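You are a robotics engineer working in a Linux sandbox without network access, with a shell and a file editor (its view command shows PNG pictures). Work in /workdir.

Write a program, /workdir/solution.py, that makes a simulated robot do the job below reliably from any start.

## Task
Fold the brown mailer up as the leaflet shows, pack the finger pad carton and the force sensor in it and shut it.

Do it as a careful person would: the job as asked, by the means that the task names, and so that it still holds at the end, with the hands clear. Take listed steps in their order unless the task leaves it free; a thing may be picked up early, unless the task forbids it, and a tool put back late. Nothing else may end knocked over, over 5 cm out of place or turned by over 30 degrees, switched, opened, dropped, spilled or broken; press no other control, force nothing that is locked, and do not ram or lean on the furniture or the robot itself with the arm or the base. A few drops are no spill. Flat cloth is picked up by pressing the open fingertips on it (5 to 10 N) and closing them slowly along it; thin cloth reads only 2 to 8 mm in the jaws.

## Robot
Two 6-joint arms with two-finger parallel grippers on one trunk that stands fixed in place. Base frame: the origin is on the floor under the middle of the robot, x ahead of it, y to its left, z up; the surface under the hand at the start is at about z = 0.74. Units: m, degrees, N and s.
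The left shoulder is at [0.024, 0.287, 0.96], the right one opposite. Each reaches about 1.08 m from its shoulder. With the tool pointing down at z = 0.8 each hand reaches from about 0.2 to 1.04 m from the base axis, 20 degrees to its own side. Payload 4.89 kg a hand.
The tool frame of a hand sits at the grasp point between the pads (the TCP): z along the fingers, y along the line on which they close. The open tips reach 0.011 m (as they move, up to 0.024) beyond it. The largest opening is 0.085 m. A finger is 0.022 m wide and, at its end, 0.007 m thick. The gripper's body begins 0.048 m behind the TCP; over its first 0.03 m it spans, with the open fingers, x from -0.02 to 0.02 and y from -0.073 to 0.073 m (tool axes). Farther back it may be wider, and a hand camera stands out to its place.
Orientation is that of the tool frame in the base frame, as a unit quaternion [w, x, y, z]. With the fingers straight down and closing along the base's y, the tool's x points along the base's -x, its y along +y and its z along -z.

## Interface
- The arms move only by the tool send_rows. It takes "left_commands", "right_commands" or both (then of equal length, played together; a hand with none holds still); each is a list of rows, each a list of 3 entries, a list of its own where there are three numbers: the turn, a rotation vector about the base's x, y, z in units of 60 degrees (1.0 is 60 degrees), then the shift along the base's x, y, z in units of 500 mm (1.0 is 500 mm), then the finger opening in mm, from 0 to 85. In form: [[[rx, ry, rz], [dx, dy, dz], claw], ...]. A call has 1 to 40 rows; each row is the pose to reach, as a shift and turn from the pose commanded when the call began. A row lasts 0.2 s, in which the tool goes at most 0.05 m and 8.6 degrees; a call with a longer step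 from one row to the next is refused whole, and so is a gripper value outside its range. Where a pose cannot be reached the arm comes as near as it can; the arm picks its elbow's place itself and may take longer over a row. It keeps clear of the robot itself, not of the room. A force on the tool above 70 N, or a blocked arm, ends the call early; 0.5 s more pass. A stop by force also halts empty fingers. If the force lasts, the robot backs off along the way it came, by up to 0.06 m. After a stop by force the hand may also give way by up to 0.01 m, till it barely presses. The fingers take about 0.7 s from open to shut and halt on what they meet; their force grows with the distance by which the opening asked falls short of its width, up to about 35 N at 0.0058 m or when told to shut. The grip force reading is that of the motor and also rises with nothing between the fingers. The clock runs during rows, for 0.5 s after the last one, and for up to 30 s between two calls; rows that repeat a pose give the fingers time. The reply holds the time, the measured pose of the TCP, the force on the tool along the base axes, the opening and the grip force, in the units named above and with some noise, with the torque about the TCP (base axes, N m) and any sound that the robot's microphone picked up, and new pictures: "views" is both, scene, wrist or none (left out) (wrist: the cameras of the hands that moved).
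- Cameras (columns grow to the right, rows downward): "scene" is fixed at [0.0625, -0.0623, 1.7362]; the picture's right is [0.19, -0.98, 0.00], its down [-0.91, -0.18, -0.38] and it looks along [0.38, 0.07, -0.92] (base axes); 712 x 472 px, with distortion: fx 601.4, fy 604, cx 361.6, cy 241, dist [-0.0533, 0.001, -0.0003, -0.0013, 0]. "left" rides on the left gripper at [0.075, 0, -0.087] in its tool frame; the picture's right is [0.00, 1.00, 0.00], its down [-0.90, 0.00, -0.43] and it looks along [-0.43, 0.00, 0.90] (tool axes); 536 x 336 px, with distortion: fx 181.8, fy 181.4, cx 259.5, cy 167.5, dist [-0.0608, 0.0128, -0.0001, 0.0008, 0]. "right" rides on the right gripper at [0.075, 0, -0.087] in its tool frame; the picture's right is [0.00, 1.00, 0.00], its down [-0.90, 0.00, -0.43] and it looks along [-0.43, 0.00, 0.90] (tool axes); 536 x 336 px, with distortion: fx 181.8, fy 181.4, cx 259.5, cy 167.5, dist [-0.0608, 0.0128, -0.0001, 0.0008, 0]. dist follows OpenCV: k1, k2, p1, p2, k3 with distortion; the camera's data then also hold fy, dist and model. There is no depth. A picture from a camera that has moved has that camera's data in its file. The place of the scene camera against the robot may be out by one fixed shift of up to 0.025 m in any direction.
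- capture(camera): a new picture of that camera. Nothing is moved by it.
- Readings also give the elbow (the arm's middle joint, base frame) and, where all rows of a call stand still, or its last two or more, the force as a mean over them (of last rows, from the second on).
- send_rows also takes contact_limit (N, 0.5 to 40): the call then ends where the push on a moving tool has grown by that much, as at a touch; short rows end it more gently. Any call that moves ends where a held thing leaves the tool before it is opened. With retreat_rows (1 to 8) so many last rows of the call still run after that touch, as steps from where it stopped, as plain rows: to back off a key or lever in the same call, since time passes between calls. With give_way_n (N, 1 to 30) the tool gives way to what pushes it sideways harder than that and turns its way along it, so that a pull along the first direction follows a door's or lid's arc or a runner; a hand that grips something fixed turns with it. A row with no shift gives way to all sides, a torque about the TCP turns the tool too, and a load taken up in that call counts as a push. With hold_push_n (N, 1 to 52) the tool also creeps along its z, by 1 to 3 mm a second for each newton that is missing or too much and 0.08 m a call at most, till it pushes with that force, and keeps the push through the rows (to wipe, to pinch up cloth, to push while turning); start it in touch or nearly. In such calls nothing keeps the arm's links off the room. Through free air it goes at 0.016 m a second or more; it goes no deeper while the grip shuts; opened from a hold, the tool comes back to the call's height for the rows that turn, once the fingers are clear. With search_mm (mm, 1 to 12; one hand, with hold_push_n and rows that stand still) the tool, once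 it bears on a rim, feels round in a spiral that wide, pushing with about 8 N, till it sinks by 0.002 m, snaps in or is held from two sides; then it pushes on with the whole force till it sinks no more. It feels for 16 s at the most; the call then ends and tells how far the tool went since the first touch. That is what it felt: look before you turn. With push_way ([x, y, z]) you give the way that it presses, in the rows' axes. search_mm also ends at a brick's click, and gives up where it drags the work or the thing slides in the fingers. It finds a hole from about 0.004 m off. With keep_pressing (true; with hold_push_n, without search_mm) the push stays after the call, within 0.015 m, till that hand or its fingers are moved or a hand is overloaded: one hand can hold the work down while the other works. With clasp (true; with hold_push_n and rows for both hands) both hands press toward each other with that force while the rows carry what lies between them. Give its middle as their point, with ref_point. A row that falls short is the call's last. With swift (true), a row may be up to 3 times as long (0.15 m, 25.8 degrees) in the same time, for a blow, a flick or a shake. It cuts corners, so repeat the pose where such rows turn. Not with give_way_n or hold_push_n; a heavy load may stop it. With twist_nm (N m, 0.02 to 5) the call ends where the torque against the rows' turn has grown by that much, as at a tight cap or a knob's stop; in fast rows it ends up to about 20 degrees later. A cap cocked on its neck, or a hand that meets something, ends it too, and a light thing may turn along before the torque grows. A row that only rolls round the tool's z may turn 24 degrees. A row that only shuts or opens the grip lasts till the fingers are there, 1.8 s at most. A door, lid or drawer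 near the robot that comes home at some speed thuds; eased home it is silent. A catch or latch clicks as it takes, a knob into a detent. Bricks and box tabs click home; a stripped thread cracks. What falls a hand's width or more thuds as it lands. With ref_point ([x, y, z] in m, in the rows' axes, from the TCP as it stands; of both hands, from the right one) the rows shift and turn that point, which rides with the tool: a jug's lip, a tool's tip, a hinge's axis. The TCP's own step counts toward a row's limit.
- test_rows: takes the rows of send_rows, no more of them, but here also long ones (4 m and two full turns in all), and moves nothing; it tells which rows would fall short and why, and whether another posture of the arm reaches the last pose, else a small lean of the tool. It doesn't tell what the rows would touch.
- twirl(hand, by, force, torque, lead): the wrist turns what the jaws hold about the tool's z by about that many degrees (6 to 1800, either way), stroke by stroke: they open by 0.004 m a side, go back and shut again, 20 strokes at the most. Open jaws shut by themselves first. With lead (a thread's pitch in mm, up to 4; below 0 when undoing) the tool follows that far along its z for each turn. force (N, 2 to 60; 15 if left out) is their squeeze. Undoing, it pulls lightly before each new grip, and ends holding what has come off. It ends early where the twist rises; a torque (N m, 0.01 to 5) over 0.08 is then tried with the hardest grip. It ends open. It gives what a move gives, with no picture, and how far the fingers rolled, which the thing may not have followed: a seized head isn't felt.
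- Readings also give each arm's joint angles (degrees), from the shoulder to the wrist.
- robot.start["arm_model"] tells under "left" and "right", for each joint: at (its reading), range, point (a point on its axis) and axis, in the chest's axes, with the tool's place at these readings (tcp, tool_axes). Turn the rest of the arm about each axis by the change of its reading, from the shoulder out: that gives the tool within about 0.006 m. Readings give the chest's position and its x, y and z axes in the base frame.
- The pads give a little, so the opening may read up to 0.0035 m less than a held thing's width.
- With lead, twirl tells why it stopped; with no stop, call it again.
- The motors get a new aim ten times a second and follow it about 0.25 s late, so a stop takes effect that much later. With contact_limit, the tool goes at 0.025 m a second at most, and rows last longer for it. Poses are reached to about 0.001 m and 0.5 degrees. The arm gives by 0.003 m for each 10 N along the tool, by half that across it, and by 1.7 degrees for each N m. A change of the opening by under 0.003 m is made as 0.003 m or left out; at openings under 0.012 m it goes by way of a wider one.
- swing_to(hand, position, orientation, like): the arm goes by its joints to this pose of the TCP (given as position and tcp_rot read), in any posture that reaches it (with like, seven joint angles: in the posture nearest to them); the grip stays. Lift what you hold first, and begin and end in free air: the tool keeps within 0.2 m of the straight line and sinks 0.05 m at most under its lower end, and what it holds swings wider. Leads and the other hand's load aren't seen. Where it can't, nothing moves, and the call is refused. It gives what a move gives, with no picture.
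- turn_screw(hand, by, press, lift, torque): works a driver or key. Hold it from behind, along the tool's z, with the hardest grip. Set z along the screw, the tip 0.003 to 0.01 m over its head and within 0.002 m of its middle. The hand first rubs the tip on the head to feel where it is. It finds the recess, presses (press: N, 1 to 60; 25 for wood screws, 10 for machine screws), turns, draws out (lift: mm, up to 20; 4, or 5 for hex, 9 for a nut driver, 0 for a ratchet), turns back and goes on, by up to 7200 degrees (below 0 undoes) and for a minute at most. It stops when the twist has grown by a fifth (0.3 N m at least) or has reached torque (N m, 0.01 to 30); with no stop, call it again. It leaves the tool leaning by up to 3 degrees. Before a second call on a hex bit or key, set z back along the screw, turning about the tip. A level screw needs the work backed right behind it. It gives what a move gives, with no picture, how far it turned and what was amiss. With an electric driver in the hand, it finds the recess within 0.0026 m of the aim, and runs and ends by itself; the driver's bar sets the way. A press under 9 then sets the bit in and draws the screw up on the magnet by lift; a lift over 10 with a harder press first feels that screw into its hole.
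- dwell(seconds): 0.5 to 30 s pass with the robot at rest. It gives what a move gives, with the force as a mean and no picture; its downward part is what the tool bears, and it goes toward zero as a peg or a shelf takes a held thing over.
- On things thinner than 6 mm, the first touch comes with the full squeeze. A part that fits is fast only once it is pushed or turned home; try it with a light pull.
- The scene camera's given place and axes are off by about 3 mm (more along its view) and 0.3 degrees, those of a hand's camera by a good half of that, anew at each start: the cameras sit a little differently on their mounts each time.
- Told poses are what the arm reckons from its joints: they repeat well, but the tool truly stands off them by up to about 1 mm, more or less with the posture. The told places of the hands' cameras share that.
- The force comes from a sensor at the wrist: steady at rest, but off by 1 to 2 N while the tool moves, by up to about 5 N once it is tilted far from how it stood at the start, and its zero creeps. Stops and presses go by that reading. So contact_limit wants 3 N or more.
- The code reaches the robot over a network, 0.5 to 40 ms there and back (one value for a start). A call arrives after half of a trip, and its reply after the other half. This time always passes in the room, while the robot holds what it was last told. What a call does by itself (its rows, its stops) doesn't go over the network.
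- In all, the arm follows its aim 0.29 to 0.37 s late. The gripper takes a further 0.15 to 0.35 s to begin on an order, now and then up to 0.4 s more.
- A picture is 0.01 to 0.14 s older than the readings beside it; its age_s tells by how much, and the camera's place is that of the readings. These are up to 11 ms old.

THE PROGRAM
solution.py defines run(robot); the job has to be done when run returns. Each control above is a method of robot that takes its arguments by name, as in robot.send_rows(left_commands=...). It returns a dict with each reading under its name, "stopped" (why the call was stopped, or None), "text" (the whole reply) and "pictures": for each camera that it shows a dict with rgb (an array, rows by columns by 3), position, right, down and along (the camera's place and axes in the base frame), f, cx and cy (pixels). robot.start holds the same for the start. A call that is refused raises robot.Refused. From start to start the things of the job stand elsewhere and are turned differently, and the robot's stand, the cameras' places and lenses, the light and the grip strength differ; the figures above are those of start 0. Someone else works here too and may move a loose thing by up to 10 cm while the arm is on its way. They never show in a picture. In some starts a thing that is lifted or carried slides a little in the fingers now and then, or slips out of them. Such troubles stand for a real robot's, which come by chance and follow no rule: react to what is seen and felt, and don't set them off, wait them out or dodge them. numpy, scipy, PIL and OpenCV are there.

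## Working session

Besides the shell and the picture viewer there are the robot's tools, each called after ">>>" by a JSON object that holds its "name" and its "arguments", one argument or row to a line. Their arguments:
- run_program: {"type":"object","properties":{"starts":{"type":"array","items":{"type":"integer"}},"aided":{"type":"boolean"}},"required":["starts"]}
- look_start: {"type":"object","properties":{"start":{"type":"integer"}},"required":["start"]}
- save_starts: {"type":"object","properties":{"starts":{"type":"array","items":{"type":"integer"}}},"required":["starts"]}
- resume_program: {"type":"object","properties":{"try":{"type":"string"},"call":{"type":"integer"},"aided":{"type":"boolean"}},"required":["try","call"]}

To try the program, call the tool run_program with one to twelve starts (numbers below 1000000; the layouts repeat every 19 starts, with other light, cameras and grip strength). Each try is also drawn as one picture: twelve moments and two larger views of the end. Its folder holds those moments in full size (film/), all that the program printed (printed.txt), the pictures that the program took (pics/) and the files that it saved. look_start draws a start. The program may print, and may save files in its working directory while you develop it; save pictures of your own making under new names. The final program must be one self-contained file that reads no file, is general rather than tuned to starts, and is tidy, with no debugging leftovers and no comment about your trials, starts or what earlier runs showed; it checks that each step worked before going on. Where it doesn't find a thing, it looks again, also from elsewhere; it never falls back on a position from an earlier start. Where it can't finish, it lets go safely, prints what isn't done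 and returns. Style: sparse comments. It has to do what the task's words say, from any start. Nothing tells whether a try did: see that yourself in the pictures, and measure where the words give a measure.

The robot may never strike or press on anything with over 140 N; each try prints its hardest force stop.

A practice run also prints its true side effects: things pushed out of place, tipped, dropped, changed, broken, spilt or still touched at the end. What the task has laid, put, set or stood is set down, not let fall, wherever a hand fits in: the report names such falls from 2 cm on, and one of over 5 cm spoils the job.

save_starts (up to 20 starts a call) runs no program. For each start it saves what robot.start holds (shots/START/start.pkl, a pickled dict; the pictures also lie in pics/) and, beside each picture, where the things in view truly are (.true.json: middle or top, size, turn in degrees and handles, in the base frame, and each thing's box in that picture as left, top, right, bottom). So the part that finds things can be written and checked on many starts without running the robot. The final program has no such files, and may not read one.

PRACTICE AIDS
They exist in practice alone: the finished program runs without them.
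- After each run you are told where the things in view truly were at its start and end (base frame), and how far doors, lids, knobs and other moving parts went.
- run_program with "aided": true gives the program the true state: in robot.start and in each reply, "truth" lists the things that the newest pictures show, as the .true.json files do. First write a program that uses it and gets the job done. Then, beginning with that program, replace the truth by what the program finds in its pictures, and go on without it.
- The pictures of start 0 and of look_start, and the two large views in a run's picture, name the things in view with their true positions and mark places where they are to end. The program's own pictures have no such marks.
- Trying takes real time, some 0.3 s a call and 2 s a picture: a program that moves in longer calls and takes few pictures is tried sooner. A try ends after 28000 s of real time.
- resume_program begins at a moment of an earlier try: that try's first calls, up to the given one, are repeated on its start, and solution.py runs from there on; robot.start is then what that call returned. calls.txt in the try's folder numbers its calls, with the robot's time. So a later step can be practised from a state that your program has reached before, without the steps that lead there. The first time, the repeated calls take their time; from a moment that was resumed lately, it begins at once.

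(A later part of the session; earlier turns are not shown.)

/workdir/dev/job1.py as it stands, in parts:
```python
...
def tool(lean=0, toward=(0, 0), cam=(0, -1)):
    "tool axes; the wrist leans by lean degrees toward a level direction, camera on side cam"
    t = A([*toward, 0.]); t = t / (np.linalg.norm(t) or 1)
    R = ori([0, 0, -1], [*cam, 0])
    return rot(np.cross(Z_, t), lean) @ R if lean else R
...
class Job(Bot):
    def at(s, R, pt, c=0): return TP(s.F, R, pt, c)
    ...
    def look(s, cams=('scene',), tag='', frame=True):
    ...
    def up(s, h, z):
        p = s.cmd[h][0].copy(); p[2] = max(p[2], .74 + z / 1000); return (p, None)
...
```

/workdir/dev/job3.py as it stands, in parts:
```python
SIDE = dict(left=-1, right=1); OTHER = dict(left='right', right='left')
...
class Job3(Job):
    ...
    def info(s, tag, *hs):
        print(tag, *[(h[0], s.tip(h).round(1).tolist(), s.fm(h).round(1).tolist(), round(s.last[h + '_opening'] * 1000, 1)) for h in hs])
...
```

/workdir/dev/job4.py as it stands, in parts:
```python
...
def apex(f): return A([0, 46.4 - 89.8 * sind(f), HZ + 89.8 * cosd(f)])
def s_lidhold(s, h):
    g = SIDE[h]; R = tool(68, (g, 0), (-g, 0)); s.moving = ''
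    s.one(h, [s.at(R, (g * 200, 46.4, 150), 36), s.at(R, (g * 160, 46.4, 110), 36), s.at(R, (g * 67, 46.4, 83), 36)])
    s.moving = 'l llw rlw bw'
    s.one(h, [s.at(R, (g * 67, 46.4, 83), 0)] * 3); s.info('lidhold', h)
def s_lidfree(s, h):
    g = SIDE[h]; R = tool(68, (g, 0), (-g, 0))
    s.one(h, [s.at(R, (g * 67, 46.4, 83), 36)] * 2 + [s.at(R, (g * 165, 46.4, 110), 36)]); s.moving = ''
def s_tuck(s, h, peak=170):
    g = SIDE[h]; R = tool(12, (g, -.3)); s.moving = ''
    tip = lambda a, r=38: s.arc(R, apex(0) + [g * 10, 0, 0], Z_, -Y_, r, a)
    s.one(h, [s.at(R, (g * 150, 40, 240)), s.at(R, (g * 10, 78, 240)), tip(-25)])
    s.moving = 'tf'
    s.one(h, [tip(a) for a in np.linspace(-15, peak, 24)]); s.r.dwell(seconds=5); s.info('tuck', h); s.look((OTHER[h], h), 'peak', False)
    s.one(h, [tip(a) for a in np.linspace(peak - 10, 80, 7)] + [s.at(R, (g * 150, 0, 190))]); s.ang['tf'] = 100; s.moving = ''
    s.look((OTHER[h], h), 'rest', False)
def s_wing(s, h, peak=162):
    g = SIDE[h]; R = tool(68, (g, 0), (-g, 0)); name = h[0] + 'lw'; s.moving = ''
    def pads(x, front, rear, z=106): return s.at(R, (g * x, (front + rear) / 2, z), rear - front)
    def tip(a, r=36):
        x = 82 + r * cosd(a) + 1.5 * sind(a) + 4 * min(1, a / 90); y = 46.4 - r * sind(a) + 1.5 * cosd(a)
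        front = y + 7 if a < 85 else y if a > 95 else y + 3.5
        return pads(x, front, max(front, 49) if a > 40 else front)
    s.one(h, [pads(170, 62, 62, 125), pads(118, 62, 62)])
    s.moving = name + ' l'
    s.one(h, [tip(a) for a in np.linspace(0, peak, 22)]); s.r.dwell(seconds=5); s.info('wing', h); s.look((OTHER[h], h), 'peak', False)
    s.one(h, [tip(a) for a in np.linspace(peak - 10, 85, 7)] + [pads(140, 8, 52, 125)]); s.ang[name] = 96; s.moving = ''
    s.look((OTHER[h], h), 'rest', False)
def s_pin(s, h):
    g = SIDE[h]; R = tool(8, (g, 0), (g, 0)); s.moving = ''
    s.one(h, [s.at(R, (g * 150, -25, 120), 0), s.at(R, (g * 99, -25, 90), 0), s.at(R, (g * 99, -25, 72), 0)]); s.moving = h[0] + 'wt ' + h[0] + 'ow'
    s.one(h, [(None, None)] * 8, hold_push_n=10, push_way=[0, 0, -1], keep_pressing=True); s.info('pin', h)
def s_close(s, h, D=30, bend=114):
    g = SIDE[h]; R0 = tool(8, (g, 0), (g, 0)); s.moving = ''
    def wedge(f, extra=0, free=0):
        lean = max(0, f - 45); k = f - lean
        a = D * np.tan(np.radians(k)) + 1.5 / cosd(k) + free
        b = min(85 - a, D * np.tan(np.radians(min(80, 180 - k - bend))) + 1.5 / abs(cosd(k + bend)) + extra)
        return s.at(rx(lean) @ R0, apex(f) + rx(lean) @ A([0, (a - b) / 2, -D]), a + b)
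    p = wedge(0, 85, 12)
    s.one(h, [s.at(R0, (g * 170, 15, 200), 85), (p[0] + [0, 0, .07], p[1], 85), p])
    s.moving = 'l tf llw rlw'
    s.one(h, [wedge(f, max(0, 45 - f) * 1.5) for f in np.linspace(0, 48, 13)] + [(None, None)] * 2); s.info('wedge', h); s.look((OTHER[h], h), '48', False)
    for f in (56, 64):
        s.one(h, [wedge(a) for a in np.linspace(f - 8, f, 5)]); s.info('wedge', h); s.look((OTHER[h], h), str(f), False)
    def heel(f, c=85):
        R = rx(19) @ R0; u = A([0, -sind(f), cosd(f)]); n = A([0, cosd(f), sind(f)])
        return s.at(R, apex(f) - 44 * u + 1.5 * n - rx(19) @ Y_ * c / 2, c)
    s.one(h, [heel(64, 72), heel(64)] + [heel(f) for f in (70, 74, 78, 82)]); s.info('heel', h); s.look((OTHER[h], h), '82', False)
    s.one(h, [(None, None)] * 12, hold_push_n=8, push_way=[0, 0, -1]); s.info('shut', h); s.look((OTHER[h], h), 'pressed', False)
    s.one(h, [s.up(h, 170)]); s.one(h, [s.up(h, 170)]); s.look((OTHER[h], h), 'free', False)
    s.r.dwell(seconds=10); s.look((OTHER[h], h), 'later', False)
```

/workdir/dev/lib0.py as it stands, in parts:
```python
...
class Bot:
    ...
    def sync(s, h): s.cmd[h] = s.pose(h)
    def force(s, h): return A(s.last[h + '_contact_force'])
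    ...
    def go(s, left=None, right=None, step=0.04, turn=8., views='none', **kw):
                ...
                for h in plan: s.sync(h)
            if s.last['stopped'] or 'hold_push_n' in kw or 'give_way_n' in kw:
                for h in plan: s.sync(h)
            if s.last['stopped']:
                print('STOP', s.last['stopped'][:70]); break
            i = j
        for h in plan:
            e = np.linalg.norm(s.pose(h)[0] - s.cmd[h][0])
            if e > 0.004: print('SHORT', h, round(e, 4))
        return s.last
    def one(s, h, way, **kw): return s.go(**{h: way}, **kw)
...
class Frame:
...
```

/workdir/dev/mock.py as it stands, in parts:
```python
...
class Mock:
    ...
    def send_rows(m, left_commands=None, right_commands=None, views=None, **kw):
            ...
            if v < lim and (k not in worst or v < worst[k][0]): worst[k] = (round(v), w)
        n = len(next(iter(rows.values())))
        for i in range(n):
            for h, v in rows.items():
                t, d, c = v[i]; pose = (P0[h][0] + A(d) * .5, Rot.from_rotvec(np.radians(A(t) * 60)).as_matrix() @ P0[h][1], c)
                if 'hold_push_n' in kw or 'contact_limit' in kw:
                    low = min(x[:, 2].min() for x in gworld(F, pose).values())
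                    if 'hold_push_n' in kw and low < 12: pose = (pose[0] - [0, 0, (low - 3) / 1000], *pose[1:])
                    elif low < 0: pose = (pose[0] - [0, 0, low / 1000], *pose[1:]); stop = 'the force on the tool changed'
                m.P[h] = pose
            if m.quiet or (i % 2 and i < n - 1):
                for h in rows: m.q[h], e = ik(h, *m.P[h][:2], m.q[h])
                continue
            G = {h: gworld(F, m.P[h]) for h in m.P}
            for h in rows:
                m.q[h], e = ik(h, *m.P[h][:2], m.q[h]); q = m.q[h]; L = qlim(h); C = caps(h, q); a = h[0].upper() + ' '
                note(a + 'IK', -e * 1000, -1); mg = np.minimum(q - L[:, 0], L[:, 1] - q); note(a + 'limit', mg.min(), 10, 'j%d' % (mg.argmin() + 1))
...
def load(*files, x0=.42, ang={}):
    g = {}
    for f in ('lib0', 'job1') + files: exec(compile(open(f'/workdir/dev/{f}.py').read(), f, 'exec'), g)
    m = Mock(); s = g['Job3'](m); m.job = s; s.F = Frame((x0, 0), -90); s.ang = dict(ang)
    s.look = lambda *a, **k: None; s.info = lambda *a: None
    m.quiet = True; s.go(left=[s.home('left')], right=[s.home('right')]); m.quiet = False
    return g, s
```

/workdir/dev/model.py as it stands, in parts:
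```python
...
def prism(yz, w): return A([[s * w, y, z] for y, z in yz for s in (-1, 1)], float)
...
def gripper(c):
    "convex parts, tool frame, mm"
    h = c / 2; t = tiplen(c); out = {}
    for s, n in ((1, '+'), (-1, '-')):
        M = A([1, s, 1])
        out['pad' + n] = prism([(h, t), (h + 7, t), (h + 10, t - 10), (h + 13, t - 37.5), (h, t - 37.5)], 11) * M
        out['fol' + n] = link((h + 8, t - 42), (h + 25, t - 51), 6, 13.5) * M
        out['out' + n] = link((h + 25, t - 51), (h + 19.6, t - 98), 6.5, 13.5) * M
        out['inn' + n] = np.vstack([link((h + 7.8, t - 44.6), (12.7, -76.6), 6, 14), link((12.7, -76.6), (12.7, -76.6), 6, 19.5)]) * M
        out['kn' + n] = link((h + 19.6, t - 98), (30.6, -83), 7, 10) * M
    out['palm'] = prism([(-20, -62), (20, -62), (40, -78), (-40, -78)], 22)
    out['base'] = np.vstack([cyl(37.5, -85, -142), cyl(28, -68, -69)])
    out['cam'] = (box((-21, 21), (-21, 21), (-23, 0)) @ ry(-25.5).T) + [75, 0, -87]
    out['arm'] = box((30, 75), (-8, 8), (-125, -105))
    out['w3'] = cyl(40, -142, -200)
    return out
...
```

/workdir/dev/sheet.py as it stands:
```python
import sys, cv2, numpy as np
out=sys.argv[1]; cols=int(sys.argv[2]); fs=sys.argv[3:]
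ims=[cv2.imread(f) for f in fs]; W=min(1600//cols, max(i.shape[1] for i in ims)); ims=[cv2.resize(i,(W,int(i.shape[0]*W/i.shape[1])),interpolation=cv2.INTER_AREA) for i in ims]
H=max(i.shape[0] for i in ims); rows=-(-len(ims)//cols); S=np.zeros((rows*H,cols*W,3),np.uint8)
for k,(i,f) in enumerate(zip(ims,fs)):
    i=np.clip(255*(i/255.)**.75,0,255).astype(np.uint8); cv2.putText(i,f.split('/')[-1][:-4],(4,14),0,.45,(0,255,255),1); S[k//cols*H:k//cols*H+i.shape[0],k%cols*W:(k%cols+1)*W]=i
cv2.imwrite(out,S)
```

View /workdir/v/a.png

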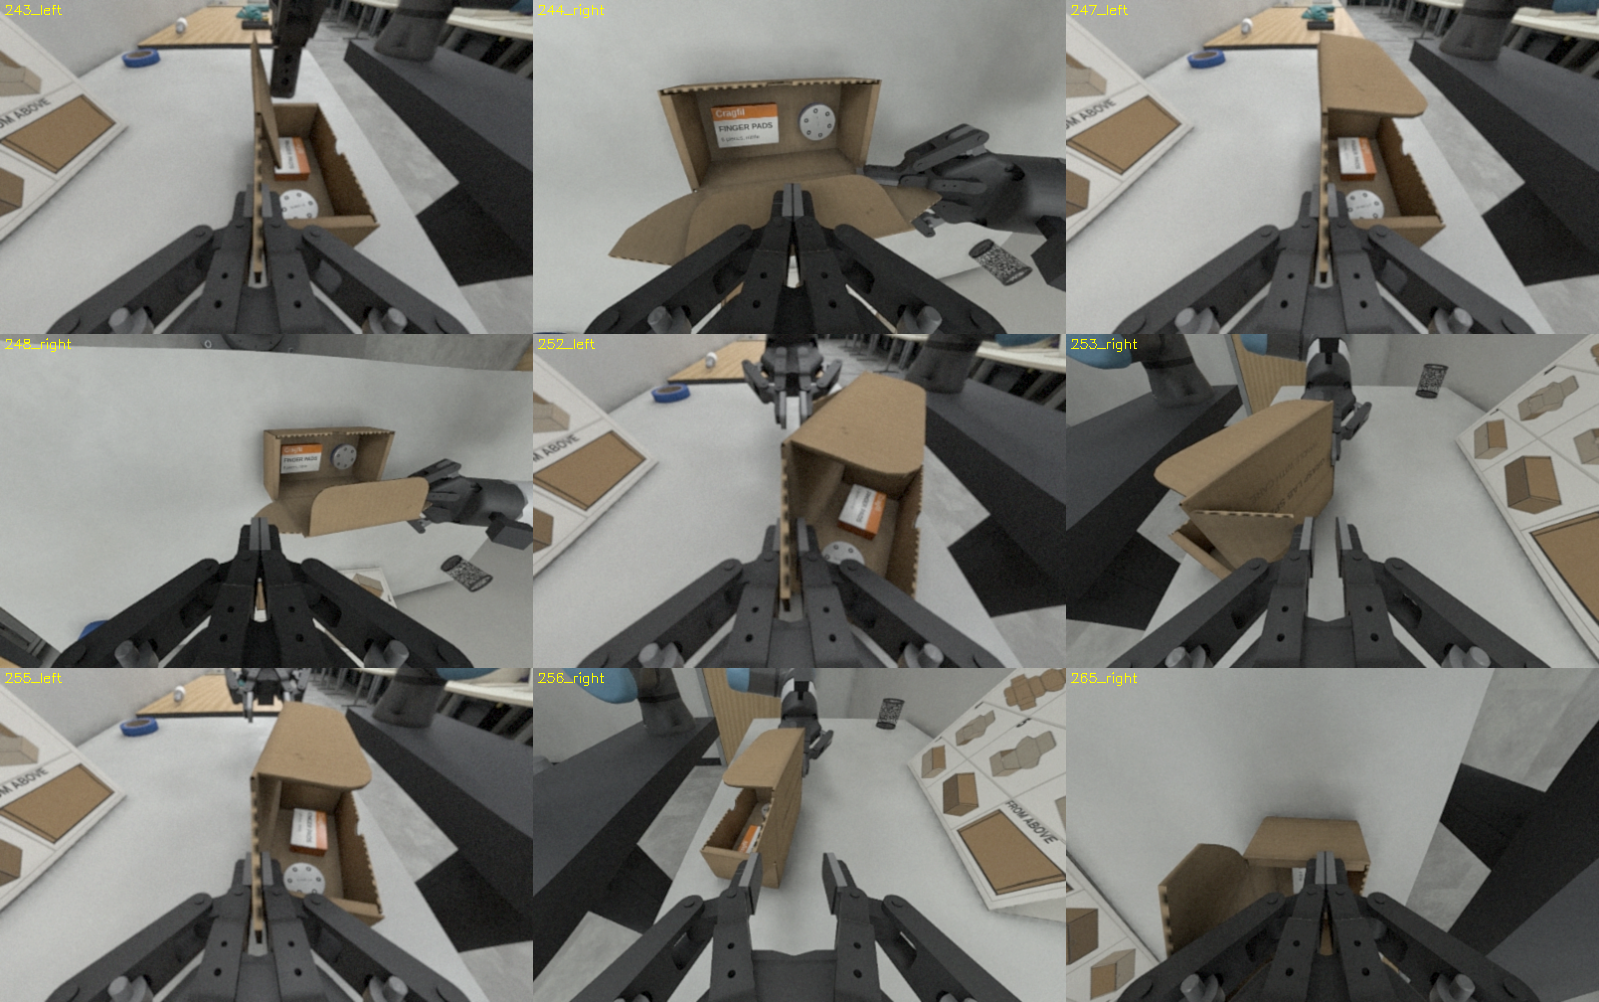

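```bash
cd /workdir; python3 - <<'EOF'
s=open('dev/model.py').read()
s=s.replace("out['palm'] = prism([(-20, -62), (20, -62), (40, -78), (-40, -78)], 22)","out['palm'] = prism([(-20, -50), (20, -50), (40, -78), (-40, -78)], 22)")
open('dev/model.py','w').write(s)
s=open('dev/lib0.py').read()
s=s.replace("if e > 0.004: print('SHORT', h, round(e, 4))","""if e > 0.002 and np.linalg.norm(s.force(h)) < 3: s.sync(h)
            elif e > 0.004: print('SHORT', h, round(e, 4))""")
open('dev/lib0.py','w').write(s)
s=open('dev/job4.py').read()
s=s.replace("g * 67, 46.4, 83","g * 84, 46.4, 100").replace("(g * 160, 46.4, 110)","(g * 165, 46.4, 125)").replace("(g * 165, 46.4, 110)","(g * 165, 46.4, 125)")
s=s.replace("s.one(h, [pads(170, 62, 62, 125), pads(118, 62, 62)])","s.one(h, [pads(175, 72, 72, 130), pads(118, 72, 72)])")
s=s.replace("peak=162","peak=165")
s+='''
def s_unpin(s, h):
    s.one(h, [s.up(h, 130)]); s.one(h, [s.up(h, 130), s.at(tool(20, (SIDE[h], 0), (SIDE[h], 0)), (SIDE[h] * 200, -10, 150))])
'''
open('dev/job4.py','w').write(s)
EOF
cat > dev/m.py <<'EOF'
def s_t1(s):
    s_lidhold(s, 'left'); s_tuck(s, 'right'); s.look(('scene','right')); s_pin(s, 'right'); s_lidfree(s, 'left'); s.look(('left',)); s_wing(s, 'left')
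    s_pin(s, 'left'); s_unpin(s, 'right'); s.look(('right',)); s_wing(s, 'right'); s_close(s, 'right'); s_unpin(s, 'left'); s.look(('scene', 'left'))
def run(robot):
    s = Job3(robot); s.ang = dict(fw=88); s.F = Frame((.4142, -.0017), -90)
    s_t1(s)
EOF
cd dev; python3 -c "
from mock import *
g,s=load('job3','job4','m',ang=dict(fw=90,bw=90,lfe=90,rfe=90,lbe=90,rbe=90,row=90,rwt=90,riw=90,low=90,lwt=90,liw=90))
g['s_t1'](s)"; cd ..; cat dev/lib0.py dev/job1.py dev/job3.py dev/job4.py dev/m.py > solution.py
```

```text
s_wing:7 n=21 R own 18; R limit -114 j6
s_wing:7 n=4 R limit -130 j6
s_wing:9 n=22 R limit -123 j6
s_wing:10 n=9 R limit -130 j6
s_close:8 n=21 R limit -252 j6
s_close:8 n=9 R limit -259 j6
s_close:10 n=15 R limit -243 j6
s_close:12 n=5 R limit -241 j6
s_close:12 n=5 R limit -240 j6; R fw 3 pad+@4
s_close:16 n=6 R limit -237 j6
s_close:17 n=12 R limit -236 j6
s_close:18 n=3 R limit -236 j6
s_close:18 n=1 R limit -236 j6
```

```bash
cd /workdir; python3 - <<'EOF'
s=open('dev/job4.py').read()
s=s.replace("s.at(tool(20, (SIDE[h], 0), (SIDE[h], 0)), (SIDE[h] * 200, -10, 150))","s.at(tool(20, (SIDE[h], 0)), (SIDE[h] * 200, 20, 150))")
s=s.replace("s.one(h, [s.at(R, (g * 150, -25, 120), 0), ","s.one(h, [s.at(tool(20, (g, 0)), (g * 190, -10, 140), 0), s.at(R, (g * 150, -25, 120), 0), ")
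s=s.replace("s.one(h, [s.at(R0, (g * 170, 15, 200), 85), ","s.one(h, [s.at(tool(20, (g, 0)), (g * 190, 15, 190), 85), s.at(R0, (g * 150, 15, 200), 85), ")
open('dev/job4.py','w').write(s)
EOF
cd dev; python3 -c "
from mock import *
g,s=load('job3','job4','m',ang=dict(fw=90,bw=90,lfe=90,rfe=90,lbe=90,rbe=90,row=90,rwt=90,riw=90,low=90,lwt=90,liw=90))
g['s_t1'](s)"; cd ..; cat dev/lib0.py dev/job1.py dev/job3.py dev/job4.py dev/m.py > solution.py
```

```text
s_close:12 n=5 R fw 3 pad+@4
```

>>> {"name": "resume_program", "arguments": {
  "try": "025_start7",
  "call": 192,
  "aided": true
}}

```text
start 7: the program ran to its end; ended at 442 s after 65 calls; force stops 3, the hardest at 82 N; side effects: none; picture: runs/027_start7/film.png
truly, at the start (base frame, m): brown mailer middle [0.472, 0.091, 0.741], turned -96.0 degrees; finger pad carton middle [0.645, -0.217, 0.749], turned 154.0 degrees; brown mailer inside top [0.476, 0.091, 0.743], turned -96.0 degrees; force sensor middle [0.596, 0.273, 0.749], turned 17.0 degrees; brown mailer right inner wall middle [0.451, -0.102, 0.741], turned to -0.0 degrees (shut 90.0, open 0.0); brown mailer right wall top middle [0.454, -0.068, 0.741], turned to -0.0 degrees (shut 90.0, open 0.0); brown mailer right back ear middle [0.536, -0.027, 0.741], turned to 0.0 degrees (shut 90.0, open 0.0); brown mailer right outer wall middle [0.458, -0.033, 0.741], turned to -0.0 degrees (shut 90.0, open 0.0); brown mailer right lid wing middle [0.613, -0.03, 0.741], turned to 0.0 degrees (shut 90.0, open 0.0); brown mailer left inner wall middle [0.493, 0.284, 0.741], turned to -0.0 degrees (shut 90.0, open 0.0); brown mailer left wall top middle [0.489, 0.25, 0.741], turned to -0.0 degrees (shut 90.0, open 0.0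); brown mailer right front ear middle [0.384, -0.01, 0.741], turned to -0.0 degrees (shut 90.0, open 0.0); brown mailer left back ear middle [0.56, 0.192, 0.741], turned to 0.0 degrees (shut 90.0, open 0.0); brown mailer left outer wall middle [0.485, 0.215, 0.741], turned to -0.0 degrees (shut 90.0, open 0.0); brown mailer left lid wing middle [0.636, 0.178, 0.741], turned to 0.0 degrees (shut 90.0, open 0.0); pen pot middle [0.848, 0.63, 0.789], turned -90.0 degrees
truly, at the end (base frame, m): brown mailer middle [0.394, 0.017, 0.741], turned -114.0 degrees; finger pad carton middle [0.373, -0.009, 0.752], turned 63.0 degrees; brown mailer inside top [0.397, 0.016, 0.743], turned -114.0 degrees; force sensor middle [0.414, 0.063, 0.752], turned -10.0 degrees; brown mailer tuck flap middle [0.372, 0.027, 0.889], turned to -52.9 degrees (shut 90.0, open 0.0); brown mailer lid middle [0.403, 0.013, 0.833], turned to 50.3 degrees (shut 90.0, open 0.0); brown mailer left lid wing middle [0.423, 0.092, 0.815], turned to 96.1 degrees (shut 90.0, open 0.0); brown mailer front wall middle [0.351, 0.036, 0.773], turned to 89.6 degrees (shut 90.0, open 0.0); brown mailer right lid wing middle [0.365, -0.084, 0.835], turned to -10.4 degrees (shut 90.0, open 0.0); brown mailer right wall top middle [0.358, -0.065, 0.804], turned to 94.9 degrees (shut 90.0, open 0.0); brown mailer left wall top middle [0.43, 0.1, 0.805], turned to 89.9 degrees (shut 90.0, open 0.0); brown mailer back wall middle [0.436, -0.001, 0.773], turned to 90.8 degrees (shut 90.0, open 0.0); brown mailer right inner wall middle [0.359, -0.062, 0.773], turned to 84.4 degrees (shut 90.0, open 0.0); brown mailer left inner wall middle [0.428, 0.097, 0.774], turned to 89.4 degrees (shut 90.0, open 0.0); brown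 mailer right outer wall middle [0.356, -0.068, 0.773], turned to 89.6 degrees (shut 90.0, open 0.0); brown mailer left outer wall middle [0.431, 0.103, 0.773], turned to 89.6 degrees (shut 90.0, open 0.0)
truly, parts that move: brown mailer right inner wall turns from 90 (shut) to 0 (open) degrees: -0 at the start, -0 to 89.6 on the way, 84.4 at the end; brown mailer right wall top turns from 90 (shut) to 0 (open) degrees: -0 at the start, -0 to 95 on the way, 94.9 at the end; brown mailer right back ear turns from 90 (shut) to 0 (open) degrees: 0 at the start, 0 to 90 on the way, 89.9 at the end; brown mailer right outer wall turns from 90 (shut) to 0 (open) degrees: -0 at the start, -0 to 90.4 on the way, 89.6 at the end; brown mailer right lid wing turns from 90 (shut) to 0 (open) degrees: 0 at the start, -25.4 to 0 on the way, -10.4 at the end; brown mailer left inner wall turns from 90 (shut) to 0 (open) degrees: -0 at the start, -0 to 89.4 on the way, 89.4 at the end; brown mailer left wall top turns from 90 (shut) to 0 (open) degrees: -0 at the start, -0 to 91 on the way, 89.9 at the end; brown mailer right front ear turns from 90 (shut) to 0 (open) degrees: -0 at the start, -0 to 90 on the way, 89.4 at the end
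T ([0.391, 0.02, 0.741], -112.0, 0) {'lwt': 90.0, 'lfe': 89.4, 'llw': 96.2, 'low': 89.6, 'liw': 89.4, 'lbe': 89.4, 'rlw': -3.8, 'fw': 89.6, 'l': -0.6, 'bw': 90.3, 'rwt': 90.0, 'tf': 1.3, 'row': 89.6}
REACH ["right hand out of reach, approached as far as the arm can: row 1 (row 1: the arm would meet the robot's body; short by 0.032 m and 5.0 degrees)"]
rest T ([0.391, 0.02, 0.741], -112.0, 0) {'lwt': 90.0, 'lfe': 89.4, 'llw': 96.2, 'low': 89.6, 'liw': 89.4, 'rlw': -3.8, 'fw': 89.6, 'l': -0.6, 'bw': 90.3, 'rwt': 90.0, 'tf': 1.3, 'row': 89.6}
STOP stopped in row 28 (right hand): the force on the tool passed its limit
wedge ('r', [-1.3, -9.0, 97.4], [-2.1, 0.6, 5.3], 50.8)
48 T ([0.393, 0.019, 0.741], -113.0, 0) {'tf': -84.4, 'l': 51.2, 'llw': 96.2, 'lwt': 89.9, 'lfe': 89.4, 'low': 89.6, 'liw': 89.4, 'fw': 89.6, 'bw': 91.2, 'rwt': 89.7, 'rlw': -3.9, 'riw': 89.6}
wedge ('r', [-0.8, -13.2, 87.4], [-1.7, 0.5, 4.9], 50.4)
56 T ([0.393, 0.018, 0.741], -113.0, 0) {'tf': -85.9, 'l': 60.2, 'lwt': 89.9, 'llw': 96.2, 'lfe': 89.4, 'low': 89.6, 'liw': 89.4, 'fw': 89.6, 'bw': 91.2, 'rwt': 89.7, 'rlw': -9.3, 'riw': 89.6}
wedge ('r', [-1.0, -15.9, 79.6], [1.2, -0.7, 4.1], 50.4)
64 T ([0.393, 0.017, 0.741], -113.0, 0) {'tf': -85.3, 'l': 68.1, 'lwt': 89.9, 'llw': 96.2, 'lfe': 89.4, 'low': 89.6, 'liw': 89.4, 'fw': 89.6, 'bw': 91.2, 'rwt': 90.1, 'rlw': -15.1, 'riw': 89.3}
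heel ('r', [0.1, -39.5, 59.4], [-0.4, -1.9, 4.1], 85.2)
82 T ([0.393, 0.017, 0.741], -114.0, 0) {'tf': -91.1, 'fw': 89.6, 'lwt': 89.9, 'l': 85.4, 'lfe': 89.4, 'llw': 96.2, 'low': 89.6, 'liw': 89.4, 'rfe': 89.4, 'bw': 91.1, 'rwt': 94.5, 'riw': 84.8, 'row': 89.5}
shut ('r', [-0.3, -39.1, 53.8], [1.0, -1.7, 5.5], 85.2)
pressed T ([0.394, 0.017, 0.741], -114.0, 0) {'tf': -94.9, 'fw': 89.6, 'lwt': 89.9, 'l': 88.9, 'llw': 96.1, 'low': 89.6, 'liw': 89.4, 'rfe': 89.4, 'bw': 91.1, 'rwt': 95.0, 'riw': 84.4, 'row': 89.5, 'rlw': -25.4}
free T ([0.394, 0.017, 0.742], -114.0, 0) {'tf': -52.9, 'llw': 96.1, 'lwt': 89.9, 'low': 89.6, 'l': 50.3, 'fw': 89.6, 'bw': 91.0, 'rlw': -10.4, 'rwt': 94.9, 'rfe': 89.4, 'riw': 84.4, 'row': 89.6, 'liw': 89.4}
later T ([0.394, 0.017, 0.741], -114.0, 0) {'tf': -52.9, 'llw': 96.1, 'lwt': 89.9, 'low': 89.6, 'liw': 89.4, 'l': 50.3, 'fw': 89.6, 'bw': 90.8, 'rlw': -10.4, 'rwt': 94.9, 'riw': 84.4, 'row': 89.6}
 T ([0.394, 0.017, 0.741], -114.0, 0) {'tf': -52.9, 'l': 50.3, 'llw': 96.1, 'fw': 89.6, 'rlw': -10.4, 'rwt': 94.9, 'lwt': 89.9, 'bw': 90.8, 'riw': 84.4, 'liw': 89.4, 'row': 89.6, 'low': 89.6}
```

```bash
cd /workdir; head -22 runs/027_start7/printed.txt | cut -c1-250;  python3 dev/sheet.py v/a.png 3 $(ls runs/027_start7/pics/*.png | head -12)
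```

```text
lidhold ('l', [-83.8, 46.4, 99.9], [-1.2, -1.1, -1.6], 3.2)
STOP stopped in row 23 (right hand): the force on the tool passed its limit
tuck ('r', [9.2, 15.2, 161.5], [3.1, 0.5, 3.8], 0.0)
peak T ([0.381, 0.031, 0.742], -119.0, 0) {'llw': 28.9, 'tf': 2.0, 'lwt': 90.9, 'low': 89.6, 'liw': 88.4, 'rlw': -3.8, 'bw': 90.0, 'fw': 89.4, 'rwt': 90.3, 'rbe': 89.4, 'riw': 89.0, 'lbe': 89.4, 'lfe': 89.4}
STOP stopped in row 3 (right hand): the force on the tool passed its limit 
rest T ([0.383, 0.03, 0.742], -118.0, 1) {'llw': 27.9, 'lwt': 90.9, 'lbe': 89.4, 'low': 89.6, 'liw': 88.4, 'lfe': 89.4, 'rlw': -3.8, 'bw': 90.1, 'fw': 89.4, 'rwt': 90.3, 'rbe': 89.4}
 T ([0.383, 0.03, 0.742], -117.0, 1) {'llw': 27.7, 'tf': 0.6, 'lwt': 90.9, 'low': 89.6, 'liw': 88.4, 'lfe': 89.4, 'rlw': -3.8, 'bw': 90.1, 'fw': 89.4, 'rwt': 90.3, 'rbe': 89.4}
pin ('r', [97.5, -24.3, 65.0], [0.3, -0.2, 7.6], 0.0)
 T ([0.39, 0.021, 0.741], -112.0, 0) {'rwt': 90.0, 'riw': 89.4, 'row': 90.2, 'llw': 11.7, 'rlw': -3.8, 'fw': 89.5, 'lwt': 90.5, 'bw': 90.5, 'low': 89.6, 'liw': 88.8, 'tf': 1.4}
wing ('l', [-52.1, 42.2, 105.6], [-1.9, -2.3, -0.7], 12.0)
peak T ([0.39, 0.02, 0.742], -112.0, 0) {'llw': 164.0, 'rwt': 90.0, 'lwt': 90.0, 'riw': 89.4, 'row': 90.4, 'l': -0.7, 'liw': 89.4, 'low': 89.6, 'rlw': -3.8, 'tf': 1.3, 'fw': 89.5, 'bw': 90.5, 'rbe': 90.0}
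rest T ([0.39, 0.02, 0.741], -112.0, 0) {'rwt': 90.0, 'riw': 89.4, 'row': 90.4, 'llw': 96.3, 'rbe': 89.9, 'rlw': -3.8, 'lwt': 90.0, 'fw': 89.5, 'low': 89.6, 'liw': 89.4, 'l': -0.6, 'bw': 90.3, 'rfe': 89.9}
pin ('l', [-99.3, -25.5, 64.7], [-0.9, -1.6, 7.3], 0.0)
 T ([0.391, 0.02, 0.741], -112.0, 0) {'lwt': 90.0, 'lfe': 89.4, 'llw': 96.2, 'low': 89.6, 'liw': 89.4, 'lbe': 89.4, 'fw': 89.5, 'rlw': -3.8, 'l': -0.6, 'bw': 90.3, 'tf': 1.3, 'rwt': 90.0}
REACH ["right hand out of reach, approached as far as the arm can: row 11 (row 11: the arm would meet the robot's body; short by 0.003 m and 5.0 degrees)"]
REACH ["right hand out of reach, approached as far as the arm can: row 1 (row 1: the arm would meet the robot's body; short by 0.022 m and 7.0 degrees)"]
wing ('r', [178.6, 58.8, 133.8], [2.0, 3.1, 2.2], 0.0)
peak T ([0.391, 0.02, 0.741], -112.0, 0) {'lwt': 90.0, 'lfe': 89.4, 'llw': 96.2, 'low': 89.6, 'liw': 89.4, 'lbe': 89.4, 'rlw': -3.8, 'fw': 89.6, 'l': -0.6, 'bw': 90.3, 'rwt': 90.0, 'tf': 1.3, 'row': 89.6}
REACH ["right hand out of reach, approached as far as the arm can: row 1 (row 1: the arm would meet the robot's body; short by 0.032 m and 5.0 degrees)"]
rest T ([0.391, 0.02, 0.741], -112.0, 0) {'lwt': 90.0, 'lfe': 89.4, 'llw': 96.2, 'low': 89.6, 'liw': 89.4, 'rlw': -3.8, 'fw': 89.6, 'l': -0.6, 'bw': 90.3, 'rwt': 90.0, 'tf': 1.3, 'row': 89.6}
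STOP stopped in row 28 (right hand): the force on the tool passed its limit
wedge ('r', [-1.3, -9.0, 97.4], [-2.1, 0.6, 5.3], 50.8)
```

View /workdir/v/a.png

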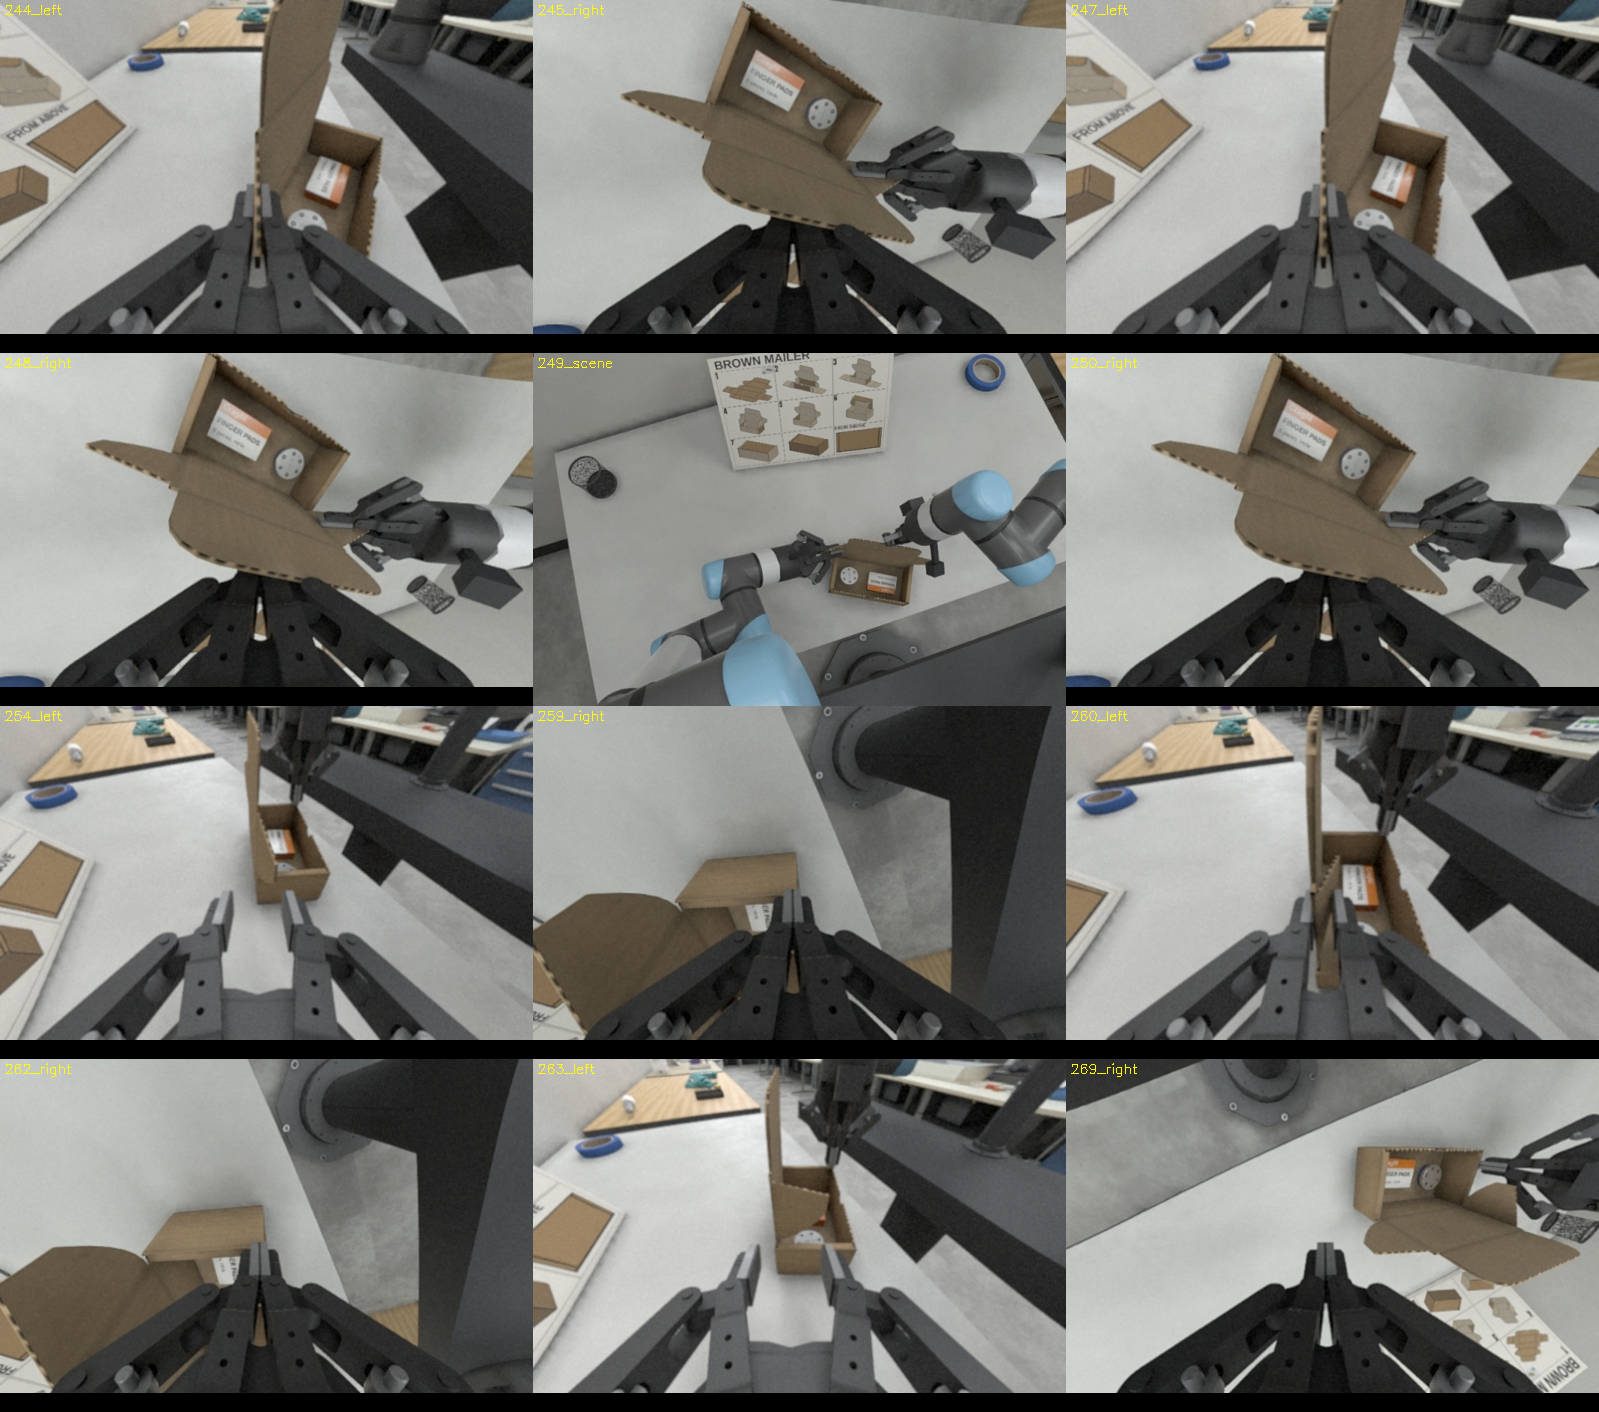

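```bash
cd /workdir
python3 - <<'EOF'
s=open('dev/model.py').read()
s=s.replace("(-20, -50), (20, -50), (40, -78), (-40, -78)], 22)","(-20, -48.5), (20, -48.5), (40, -78), (-40, -78)], 20)")
open('dev/model.py','w').write(s)
s=open('dev/job4.py').read()
a=s.index('def s_lidhold'); b=s.index('def s_tuck')
s=s[:a]+'''def s_lidhold(s, h):
    g = SIDE[h]; R = tool(85, (g, 0), (-g, 0)); s.moving = ''
    s.one(h, [s.at(tool(45, (g, 0), (-g, 0)), (g * 200, 46.4, 150), 36), s.at(R, (g * 160, 46.4, 100), 36)])
    s.one(h, [s.at(R, (g * 100, 46.4, 84), 36), s.at(R, (g * 66, 46.4, 81), 36)], contact_limit=10)
    s.moving = 'l llw rlw bw'
    s.one(h, [s.at(R, (g * 66, 46.4, 81), 0)] * 3); s.info('lidhold', h); s.look((OTHER[h],), 'held', False)
def s_lidfree(s, h):
    g = SIDE[h]; R = tool(85, (g, 0), (-g, 0))
    s.one(h, [s.at(R, (g * 66, 46.4, 81), 36)] * 2 + [s.at(R, (g * 165, 46.4, 100), 36)]); s.moving = ''
'''+s[b:]
s=s.replace("apex(0) + [g * 10, 0, 0]","apex(0) + [-g * 35, 0, 0]").replace("s.at(R, (g * 10, 78, 240))","s.at(R, (-g * 35, 78, 240))")
s=s.replace("np.linspace(-15, peak, 24)])","np.linspace(-15, peak, 24)], contact_limit=20)").replace("np.linspace(0, peak, 22)])","np.linspace(0, peak, 22)], contact_limit=20)")
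s=s.replace("+ [(None, None)] * 2); s.info('wedge'","+ [(None, None)] * 2, contact_limit=20); s.info('wedge'").replace("np.linspace(f - 8, f, 5)])","np.linspace(f - 8, f, 5)], contact_limit=20)").replace("(70, 74, 78, 82)])","(70, 74, 78, 82)], contact_limit=20)")
s=s.replace("peak=170","peak=173")
open('dev/job4.py','w').write(s)
s=open('dev/mock.py').read()
s=s.replace("elif low < 0: pose","elif low < 0 and kw.get('contact_limit', 99) < 6: pose")
open('dev/mock.py','w').write(s)
EOF
cd dev; python3 -c "
from mock import *
g,s=load('job3','job4','m',ang=dict(fw=90,bw=90,lfe=90,rfe=90,lbe=90,rbe=90,row=90,rwt=90,riw=90,low=90,lwt=90,liw=90))
g['s_t1'](s)"; cd ..; cat dev/lib0.py dev/job1.py dev/job3.py dev/job4.py dev/m.py > solution.py
```

```text
s_lidhold:3 n=3 L sing 8; L llw -1 palm@2
s_lidhold:5 n=3 L sing 8
s_tuck:5 n=24 R l 4 inn-@23
s_lidfree:2 n=5 L sing 8; L llw -1 palm@0
s_close:12 n=5 R fw 3 pad+@4
```

```bash
cd /workdir; sed -i 's/tool(85, /tool(76, /; s/g \* 66, 46.4, 81/g * 72, 46.4, 80/g; s/(g \* 160, 46.4, 100)/(g * 160, 46.4, 105)/; s/(g \* 100, 46.4, 84)/(g * 100, 46.4, 87)/; s/(g \* 165, 46.4, 100)/(g * 165, 46.4, 105)/; s/R = tool(12, (g, -.3))/R = tool(14, (g, -.6))/' dev/job4.py; cd dev; python3 -c "
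from mock import *
g,s=load('job3','job4','m',ang=dict(fw=90,bw=90,lfe=90,rfe=90,lbe=90,rbe=90,row=90,rwt=90,riw=90,low=90,lwt=90,liw=90))
s.r.lim=8
g['s_t1'](s)"; cd ..; cat dev/lib0.py dev/job1.py dev/job3.py dev/job4.py dev/m.py > solution.py
```

```text
s_lidhold:3 n=3 L lwt 6 pad+@2; L liw 7 pad+@2; L llw 0 palm@2
s_lidhold:5 n=3 L lwt 6 pad+@0; L liw 7 pad+@0
s_tuck:5 n=24 R l 4 pad-@23
s_pin:2 n=17 R rwt 7 pad-@16
s_lidfree:2 n=5 L lwt 6 pad+@0; L liw 7 pad+@0; L llw 0 palm@0
s_pin:2 n=6 L lwt 7 pad-@5
s_close:12 n=5 R fw 3 pad+@4
```

```bash
cd /workdir; sed -i 's/g \* 72, 46.4, 80/g * 70, 46.4, 78/g' dev/job4.py; cat dev/lib0.py dev/job1.py dev/job3.py dev/job4.py dev/m.py > solution.py
```

```text
(no output)
```

>>> {"name": "resume_program", "arguments": {
  "try": "025_start7",
  "call": 192,
  "aided": true
}}

```text
start 7: the program ran to its end; ended at 459 s after 68 calls; force stops 0; side effects: none; picture: runs/028_start7/film.png
truly, at the start (base frame, m): brown mailer middle [0.472, 0.091, 0.741], turned -96.0 degrees; finger pad carton middle [0.645, -0.217, 0.749], turned 154.0 degrees; brown mailer inside top [0.476, 0.091, 0.743], turned -96.0 degrees; force sensor middle [0.596, 0.273, 0.749], turned 17.0 degrees; brown mailer right inner wall middle [0.451, -0.102, 0.741], turned to -0.0 degrees (shut 90.0, open 0.0); brown mailer right wall top middle [0.454, -0.068, 0.741], turned to -0.0 degrees (shut 90.0, open 0.0); brown mailer right back ear middle [0.536, -0.027, 0.741], turned to 0.0 degrees (shut 90.0, open 0.0); brown mailer right outer wall middle [0.458, -0.033, 0.741], turned to -0.0 degrees (shut 90.0, open 0.0); brown mailer right lid wing middle [0.613, -0.03, 0.741], turned to 0.0 degrees (shut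 90.0, open 0.0); brown mailer left inner wall middle [0.493, 0.284, 0.741], turned to -0.0 degrees (shut 90.0, open 0.0); brown mailer left wall top middle [0.489, 0.25, 0.741], turned to -0.0 degrees (shut 90.0, open 0.0); brown mailer right front ear middle [0.384, -0.01, 0.741], turned to -0.0 degrees (shut 90.0, open 0.0); brown mailer left back ear middle [0.56, 0.192, 0.741], turned to 0.0 degrees (shut 90.0, open 0.0); brown mailer left outer wall middle [0.485, 0.215, 0.741], turned to -0.0 degrees (shut 90.0, open 0.0); brown mailer left lid wing middle [0.636, 0.178, 0.741], turned to 0.0 degrees (shut 90.0, open 0.0); pen pot middle [0.848, 0.63, 0.789], turned -90.0 degrees
truly, at the end (base frame, m): brown mailer middle [0.357, -0.009, 0.741], turned -93.0 degrees; finger pad carton middle [0.355, -0.043, 0.752], turned 87.0 degrees; brown mailer inside top [0.361, -0.009, 0.743], turned -93.0 degrees; force sensor middle [0.362, 0.041, 0.752], turned 10.0 degrees; brown mailer tuck flap middle [0.362, -0.009, 0.894], turned to 80.4 degrees (shut 90.0, open 0.0); brown mailer lid middle [0.397, -0.011, 0.849], turned to 7.5 degrees (shut 90.0, open 0.0); brown mailer left lid wing middle [0.385, 0.087, 0.846], turned to 48.2 degrees (shut 90.0, open 0.0); brown mailer right lid wing middle [0.391, -0.116, 0.848], turned to 1.5 degrees (shut 90.0, open 0.0); brown mailer left wall top middle [0.362, 0.081, 0.804], turned to 93.8 degrees (shut 90.0, open 0.0); brown mailer right wall top middle [0.353, -0.099, 0.805], turned to 90.2 degrees (shut 90.0, open 0.0); brown mailer back wall middle [0.403, -0.011, 0.773], turned to 90.6 degrees (shut 90.0, open 0.0); brown mailer front wall middle [0.31, -0.007, 0.773], turned to 89.6 degrees (shut 90.0, open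 0.0); brown mailer right inner wall middle [0.353, -0.095, 0.774], turned to 89.1 degrees (shut 90.0, open 0.0); brown mailer left outer wall middle [0.362, 0.084, 0.773], turned to 89.6 degrees (shut 90.0, open 0.0); brown mailer right outer wall middle [0.352, -0.102, 0.773], turned to 89.6 degrees (shut 90.0, open 0.0)
truly, parts that move: brown mailer right inner wall turns from 90 (shut) to 0 (open) degrees: -0 at the start, -0 to 89.1 on the way, 89.1 at the end; brown mailer right wall top turns from 90 (shut) to 0 (open) degrees: -0 at the start, -0 to 90.4 on the way, 90.2 at the end; brown mailer right back ear turns from 90 (shut) to 0 (open) degrees: 0 at the start, 0 to 89.4 on the way, 89.4 at the end; brown mailer right outer wall turns from 90 (shut) to 0 (open) degrees: -0 at the start, -0 to 90.4 on the way, 89.6 at the end; brown mailer right lid wing turns from 90 (shut) to 0 (open) degrees: 0 at the start, -3.8 to 1.9 on the way, 1.5 at the end; brown mailer left inner wall turns from 90 (shut) to 0 (open) degrees: -0 at the start, -0 to 88.5 on the way, 85.4 at the end; brown mailer left wall top turns from 90 (shut) to 0 (open) degrees: -0 at the start, -0 to 95 on the way, 93.8 at the end; brown mailer right front ear turns from 90 (shut) to 0 (open) degrees: -0 at the start, -0 to 89.8 on the way, 89.4 at the end
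, 4.4], 0.0)
 T ([0.393, 0.001, 0.741], -77.0, 0) {'llw': 84.8, 'lwt': 90.8, 'low': 89.6, 'liw': 88.5, 'l': 1.5, 'tf': 99.4, 'bw': 90.8, 'fw': 89.5, 'rlw': -3.8, 'rwt': 90.3, 'row': 89.6, 'riw': 89.0}
wing ('r', [52.5, 42.3, 105.9], [4.3, 2.0, 2.2], 13.2)
peak T ([0.37, 0.001, 0.741], -91.0, 0) {'llw': 81.8, 'lwt': 90.8, 'low': 89.6, 'liw': 88.5, 'rlw': 1.9, 'l': 3.9, 'tf': 99.3, 'rwt': 90.3, 'bw': 91.2, 'riw': 89.0, 'row': 89.6, 'fw': 89.5}
rest T ([0.369, 0.001, 0.741], -92.0, 0) {'llw': 82.0, 'lwt': 90.8, 'low': 89.6, 'rlw': 1.6, 'l': 4.3, 'tf': 99.3, 'bw': 91.2, 'rwt': 90.3, 'fw': 89.6, 'row': 89.6, 'riw': 89.0}
SHORT right 0.0072
wedge ('r', [1.5, -5.3, 101.3], [7.9, 3.9, 15.1], 59.5)
48 T ([0.366, 0.001, 0.741], -92.0, 0) {'tf': 120.5, 'llw': 82.9, 'l': -0.9, 'lwt': 90.9, 'low': 89.9, 'bw': 91.2, 'rlw': 1.6, 'rwt': 90.3, 'fw': 89.6, 'riw': 89.1, 'row': 89.6}
SHORT right 0.0094
wedge ('r', [-0.7, -9.2, 96.0], [0.9, 3.9, 18.2], 58.0)
56 T ([0.366, 0.001, 0.741], -92.0, 0) {'tf': 124.2, 'llw': 81.5, 'l': 7.5, 'lwt': 90.9, 'low': 89.8, 'bw': 91.2, 'rwt': 90.3, 'rlw': 1.6, 'fw': 89.6, 'riw': 89.1, 'row': 89.6, 'liw': 88.5}
SHORT right 0.0044
wedge ('r', [1.2, -13.2, 82.3], [3.6, 4.2, 8.2], 37.6)
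64 T ([0.358, 0.002, 0.741], -96.0, 0) {'l': 22.0, 'tf': 152.4, 'llw': 82.5, 'lwt': 91.1, 'low': 89.5, 'liw': 88.3, 'bw': 91.2, 'rwt': 90.3, 'fw': 89.6, 'rlw': 1.5, 'riw': 89.1, 'row': 89.6}
STOP stopped in row 2 (right hand): the force on the tool changed by as muc
heel ('r', [1.3, -23.8, 89.5], [-0.1, 0.2, 4.0], 85.2)
82 T ([0.358, 0.002, 0.741], -97.0, 0) {'l': 25.0, 'llw': 83.4, 'tf': 120.3, 'lwt': 95.0, 'low': 89.6, 'liw': 85.4, 'bw': 91.2, 'fw': 89.6, 'rwt': 90.3, 'rlw': 1.5, 'riw': 89.1, 'row': 89.6}
shut ('r', [1.3, -22.9, 89.5], [-1.4, -0.7, 7.6], 85.2)
pressed T ([0.358, 0.002, 0.741], -97.0, 0) {'l': 24.9, 'llw': 83.3, 'tf': 120.7, 'lwt': 94.9, 'low': 89.6, 'bw': 91.2, 'fw': 89.6, 'rwt': 90.3, 'rlw': 1.5, 'riw': 89.1, 'row': 89.6}
free T ([0.359, 0.001, 0.741], -96.0, 0) {'tf': 76.3, 'llw': 81.5, 'lwt': 94.9, 'low': 89.6, 'l': 7.5, 'rlw': 1.5, 'bw': 90.9, 'rwt': 90.3, 'fw': 89.6, 'riw': 89.1, 'row': 89.6}
later T ([0.359, 0.001, 0.741], -96.0, 0) {'tf': 76.3, 'llw': 81.5, 'lwt': 94.9, 'low': 89.6, 'l': 7.6, 'rlw': 1.5, 'bw': 90.9, 'rwt': 90.3, 'fw': 89.6, 'riw': 89.1, 'row': 89.6}
 T ([0.357, -0.009, 0.741], -93.0, 0) {'tf': 80.4, 'l': 7.5, 'llw': 48.2, 'rlw': 1.5, 'lwt': 93.8, 'rwt': 90.2, 'bw': 90.6, 'fw': 89.6, 'low': 89.6, 'row': 89.6, 'riw': 89.1}
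```

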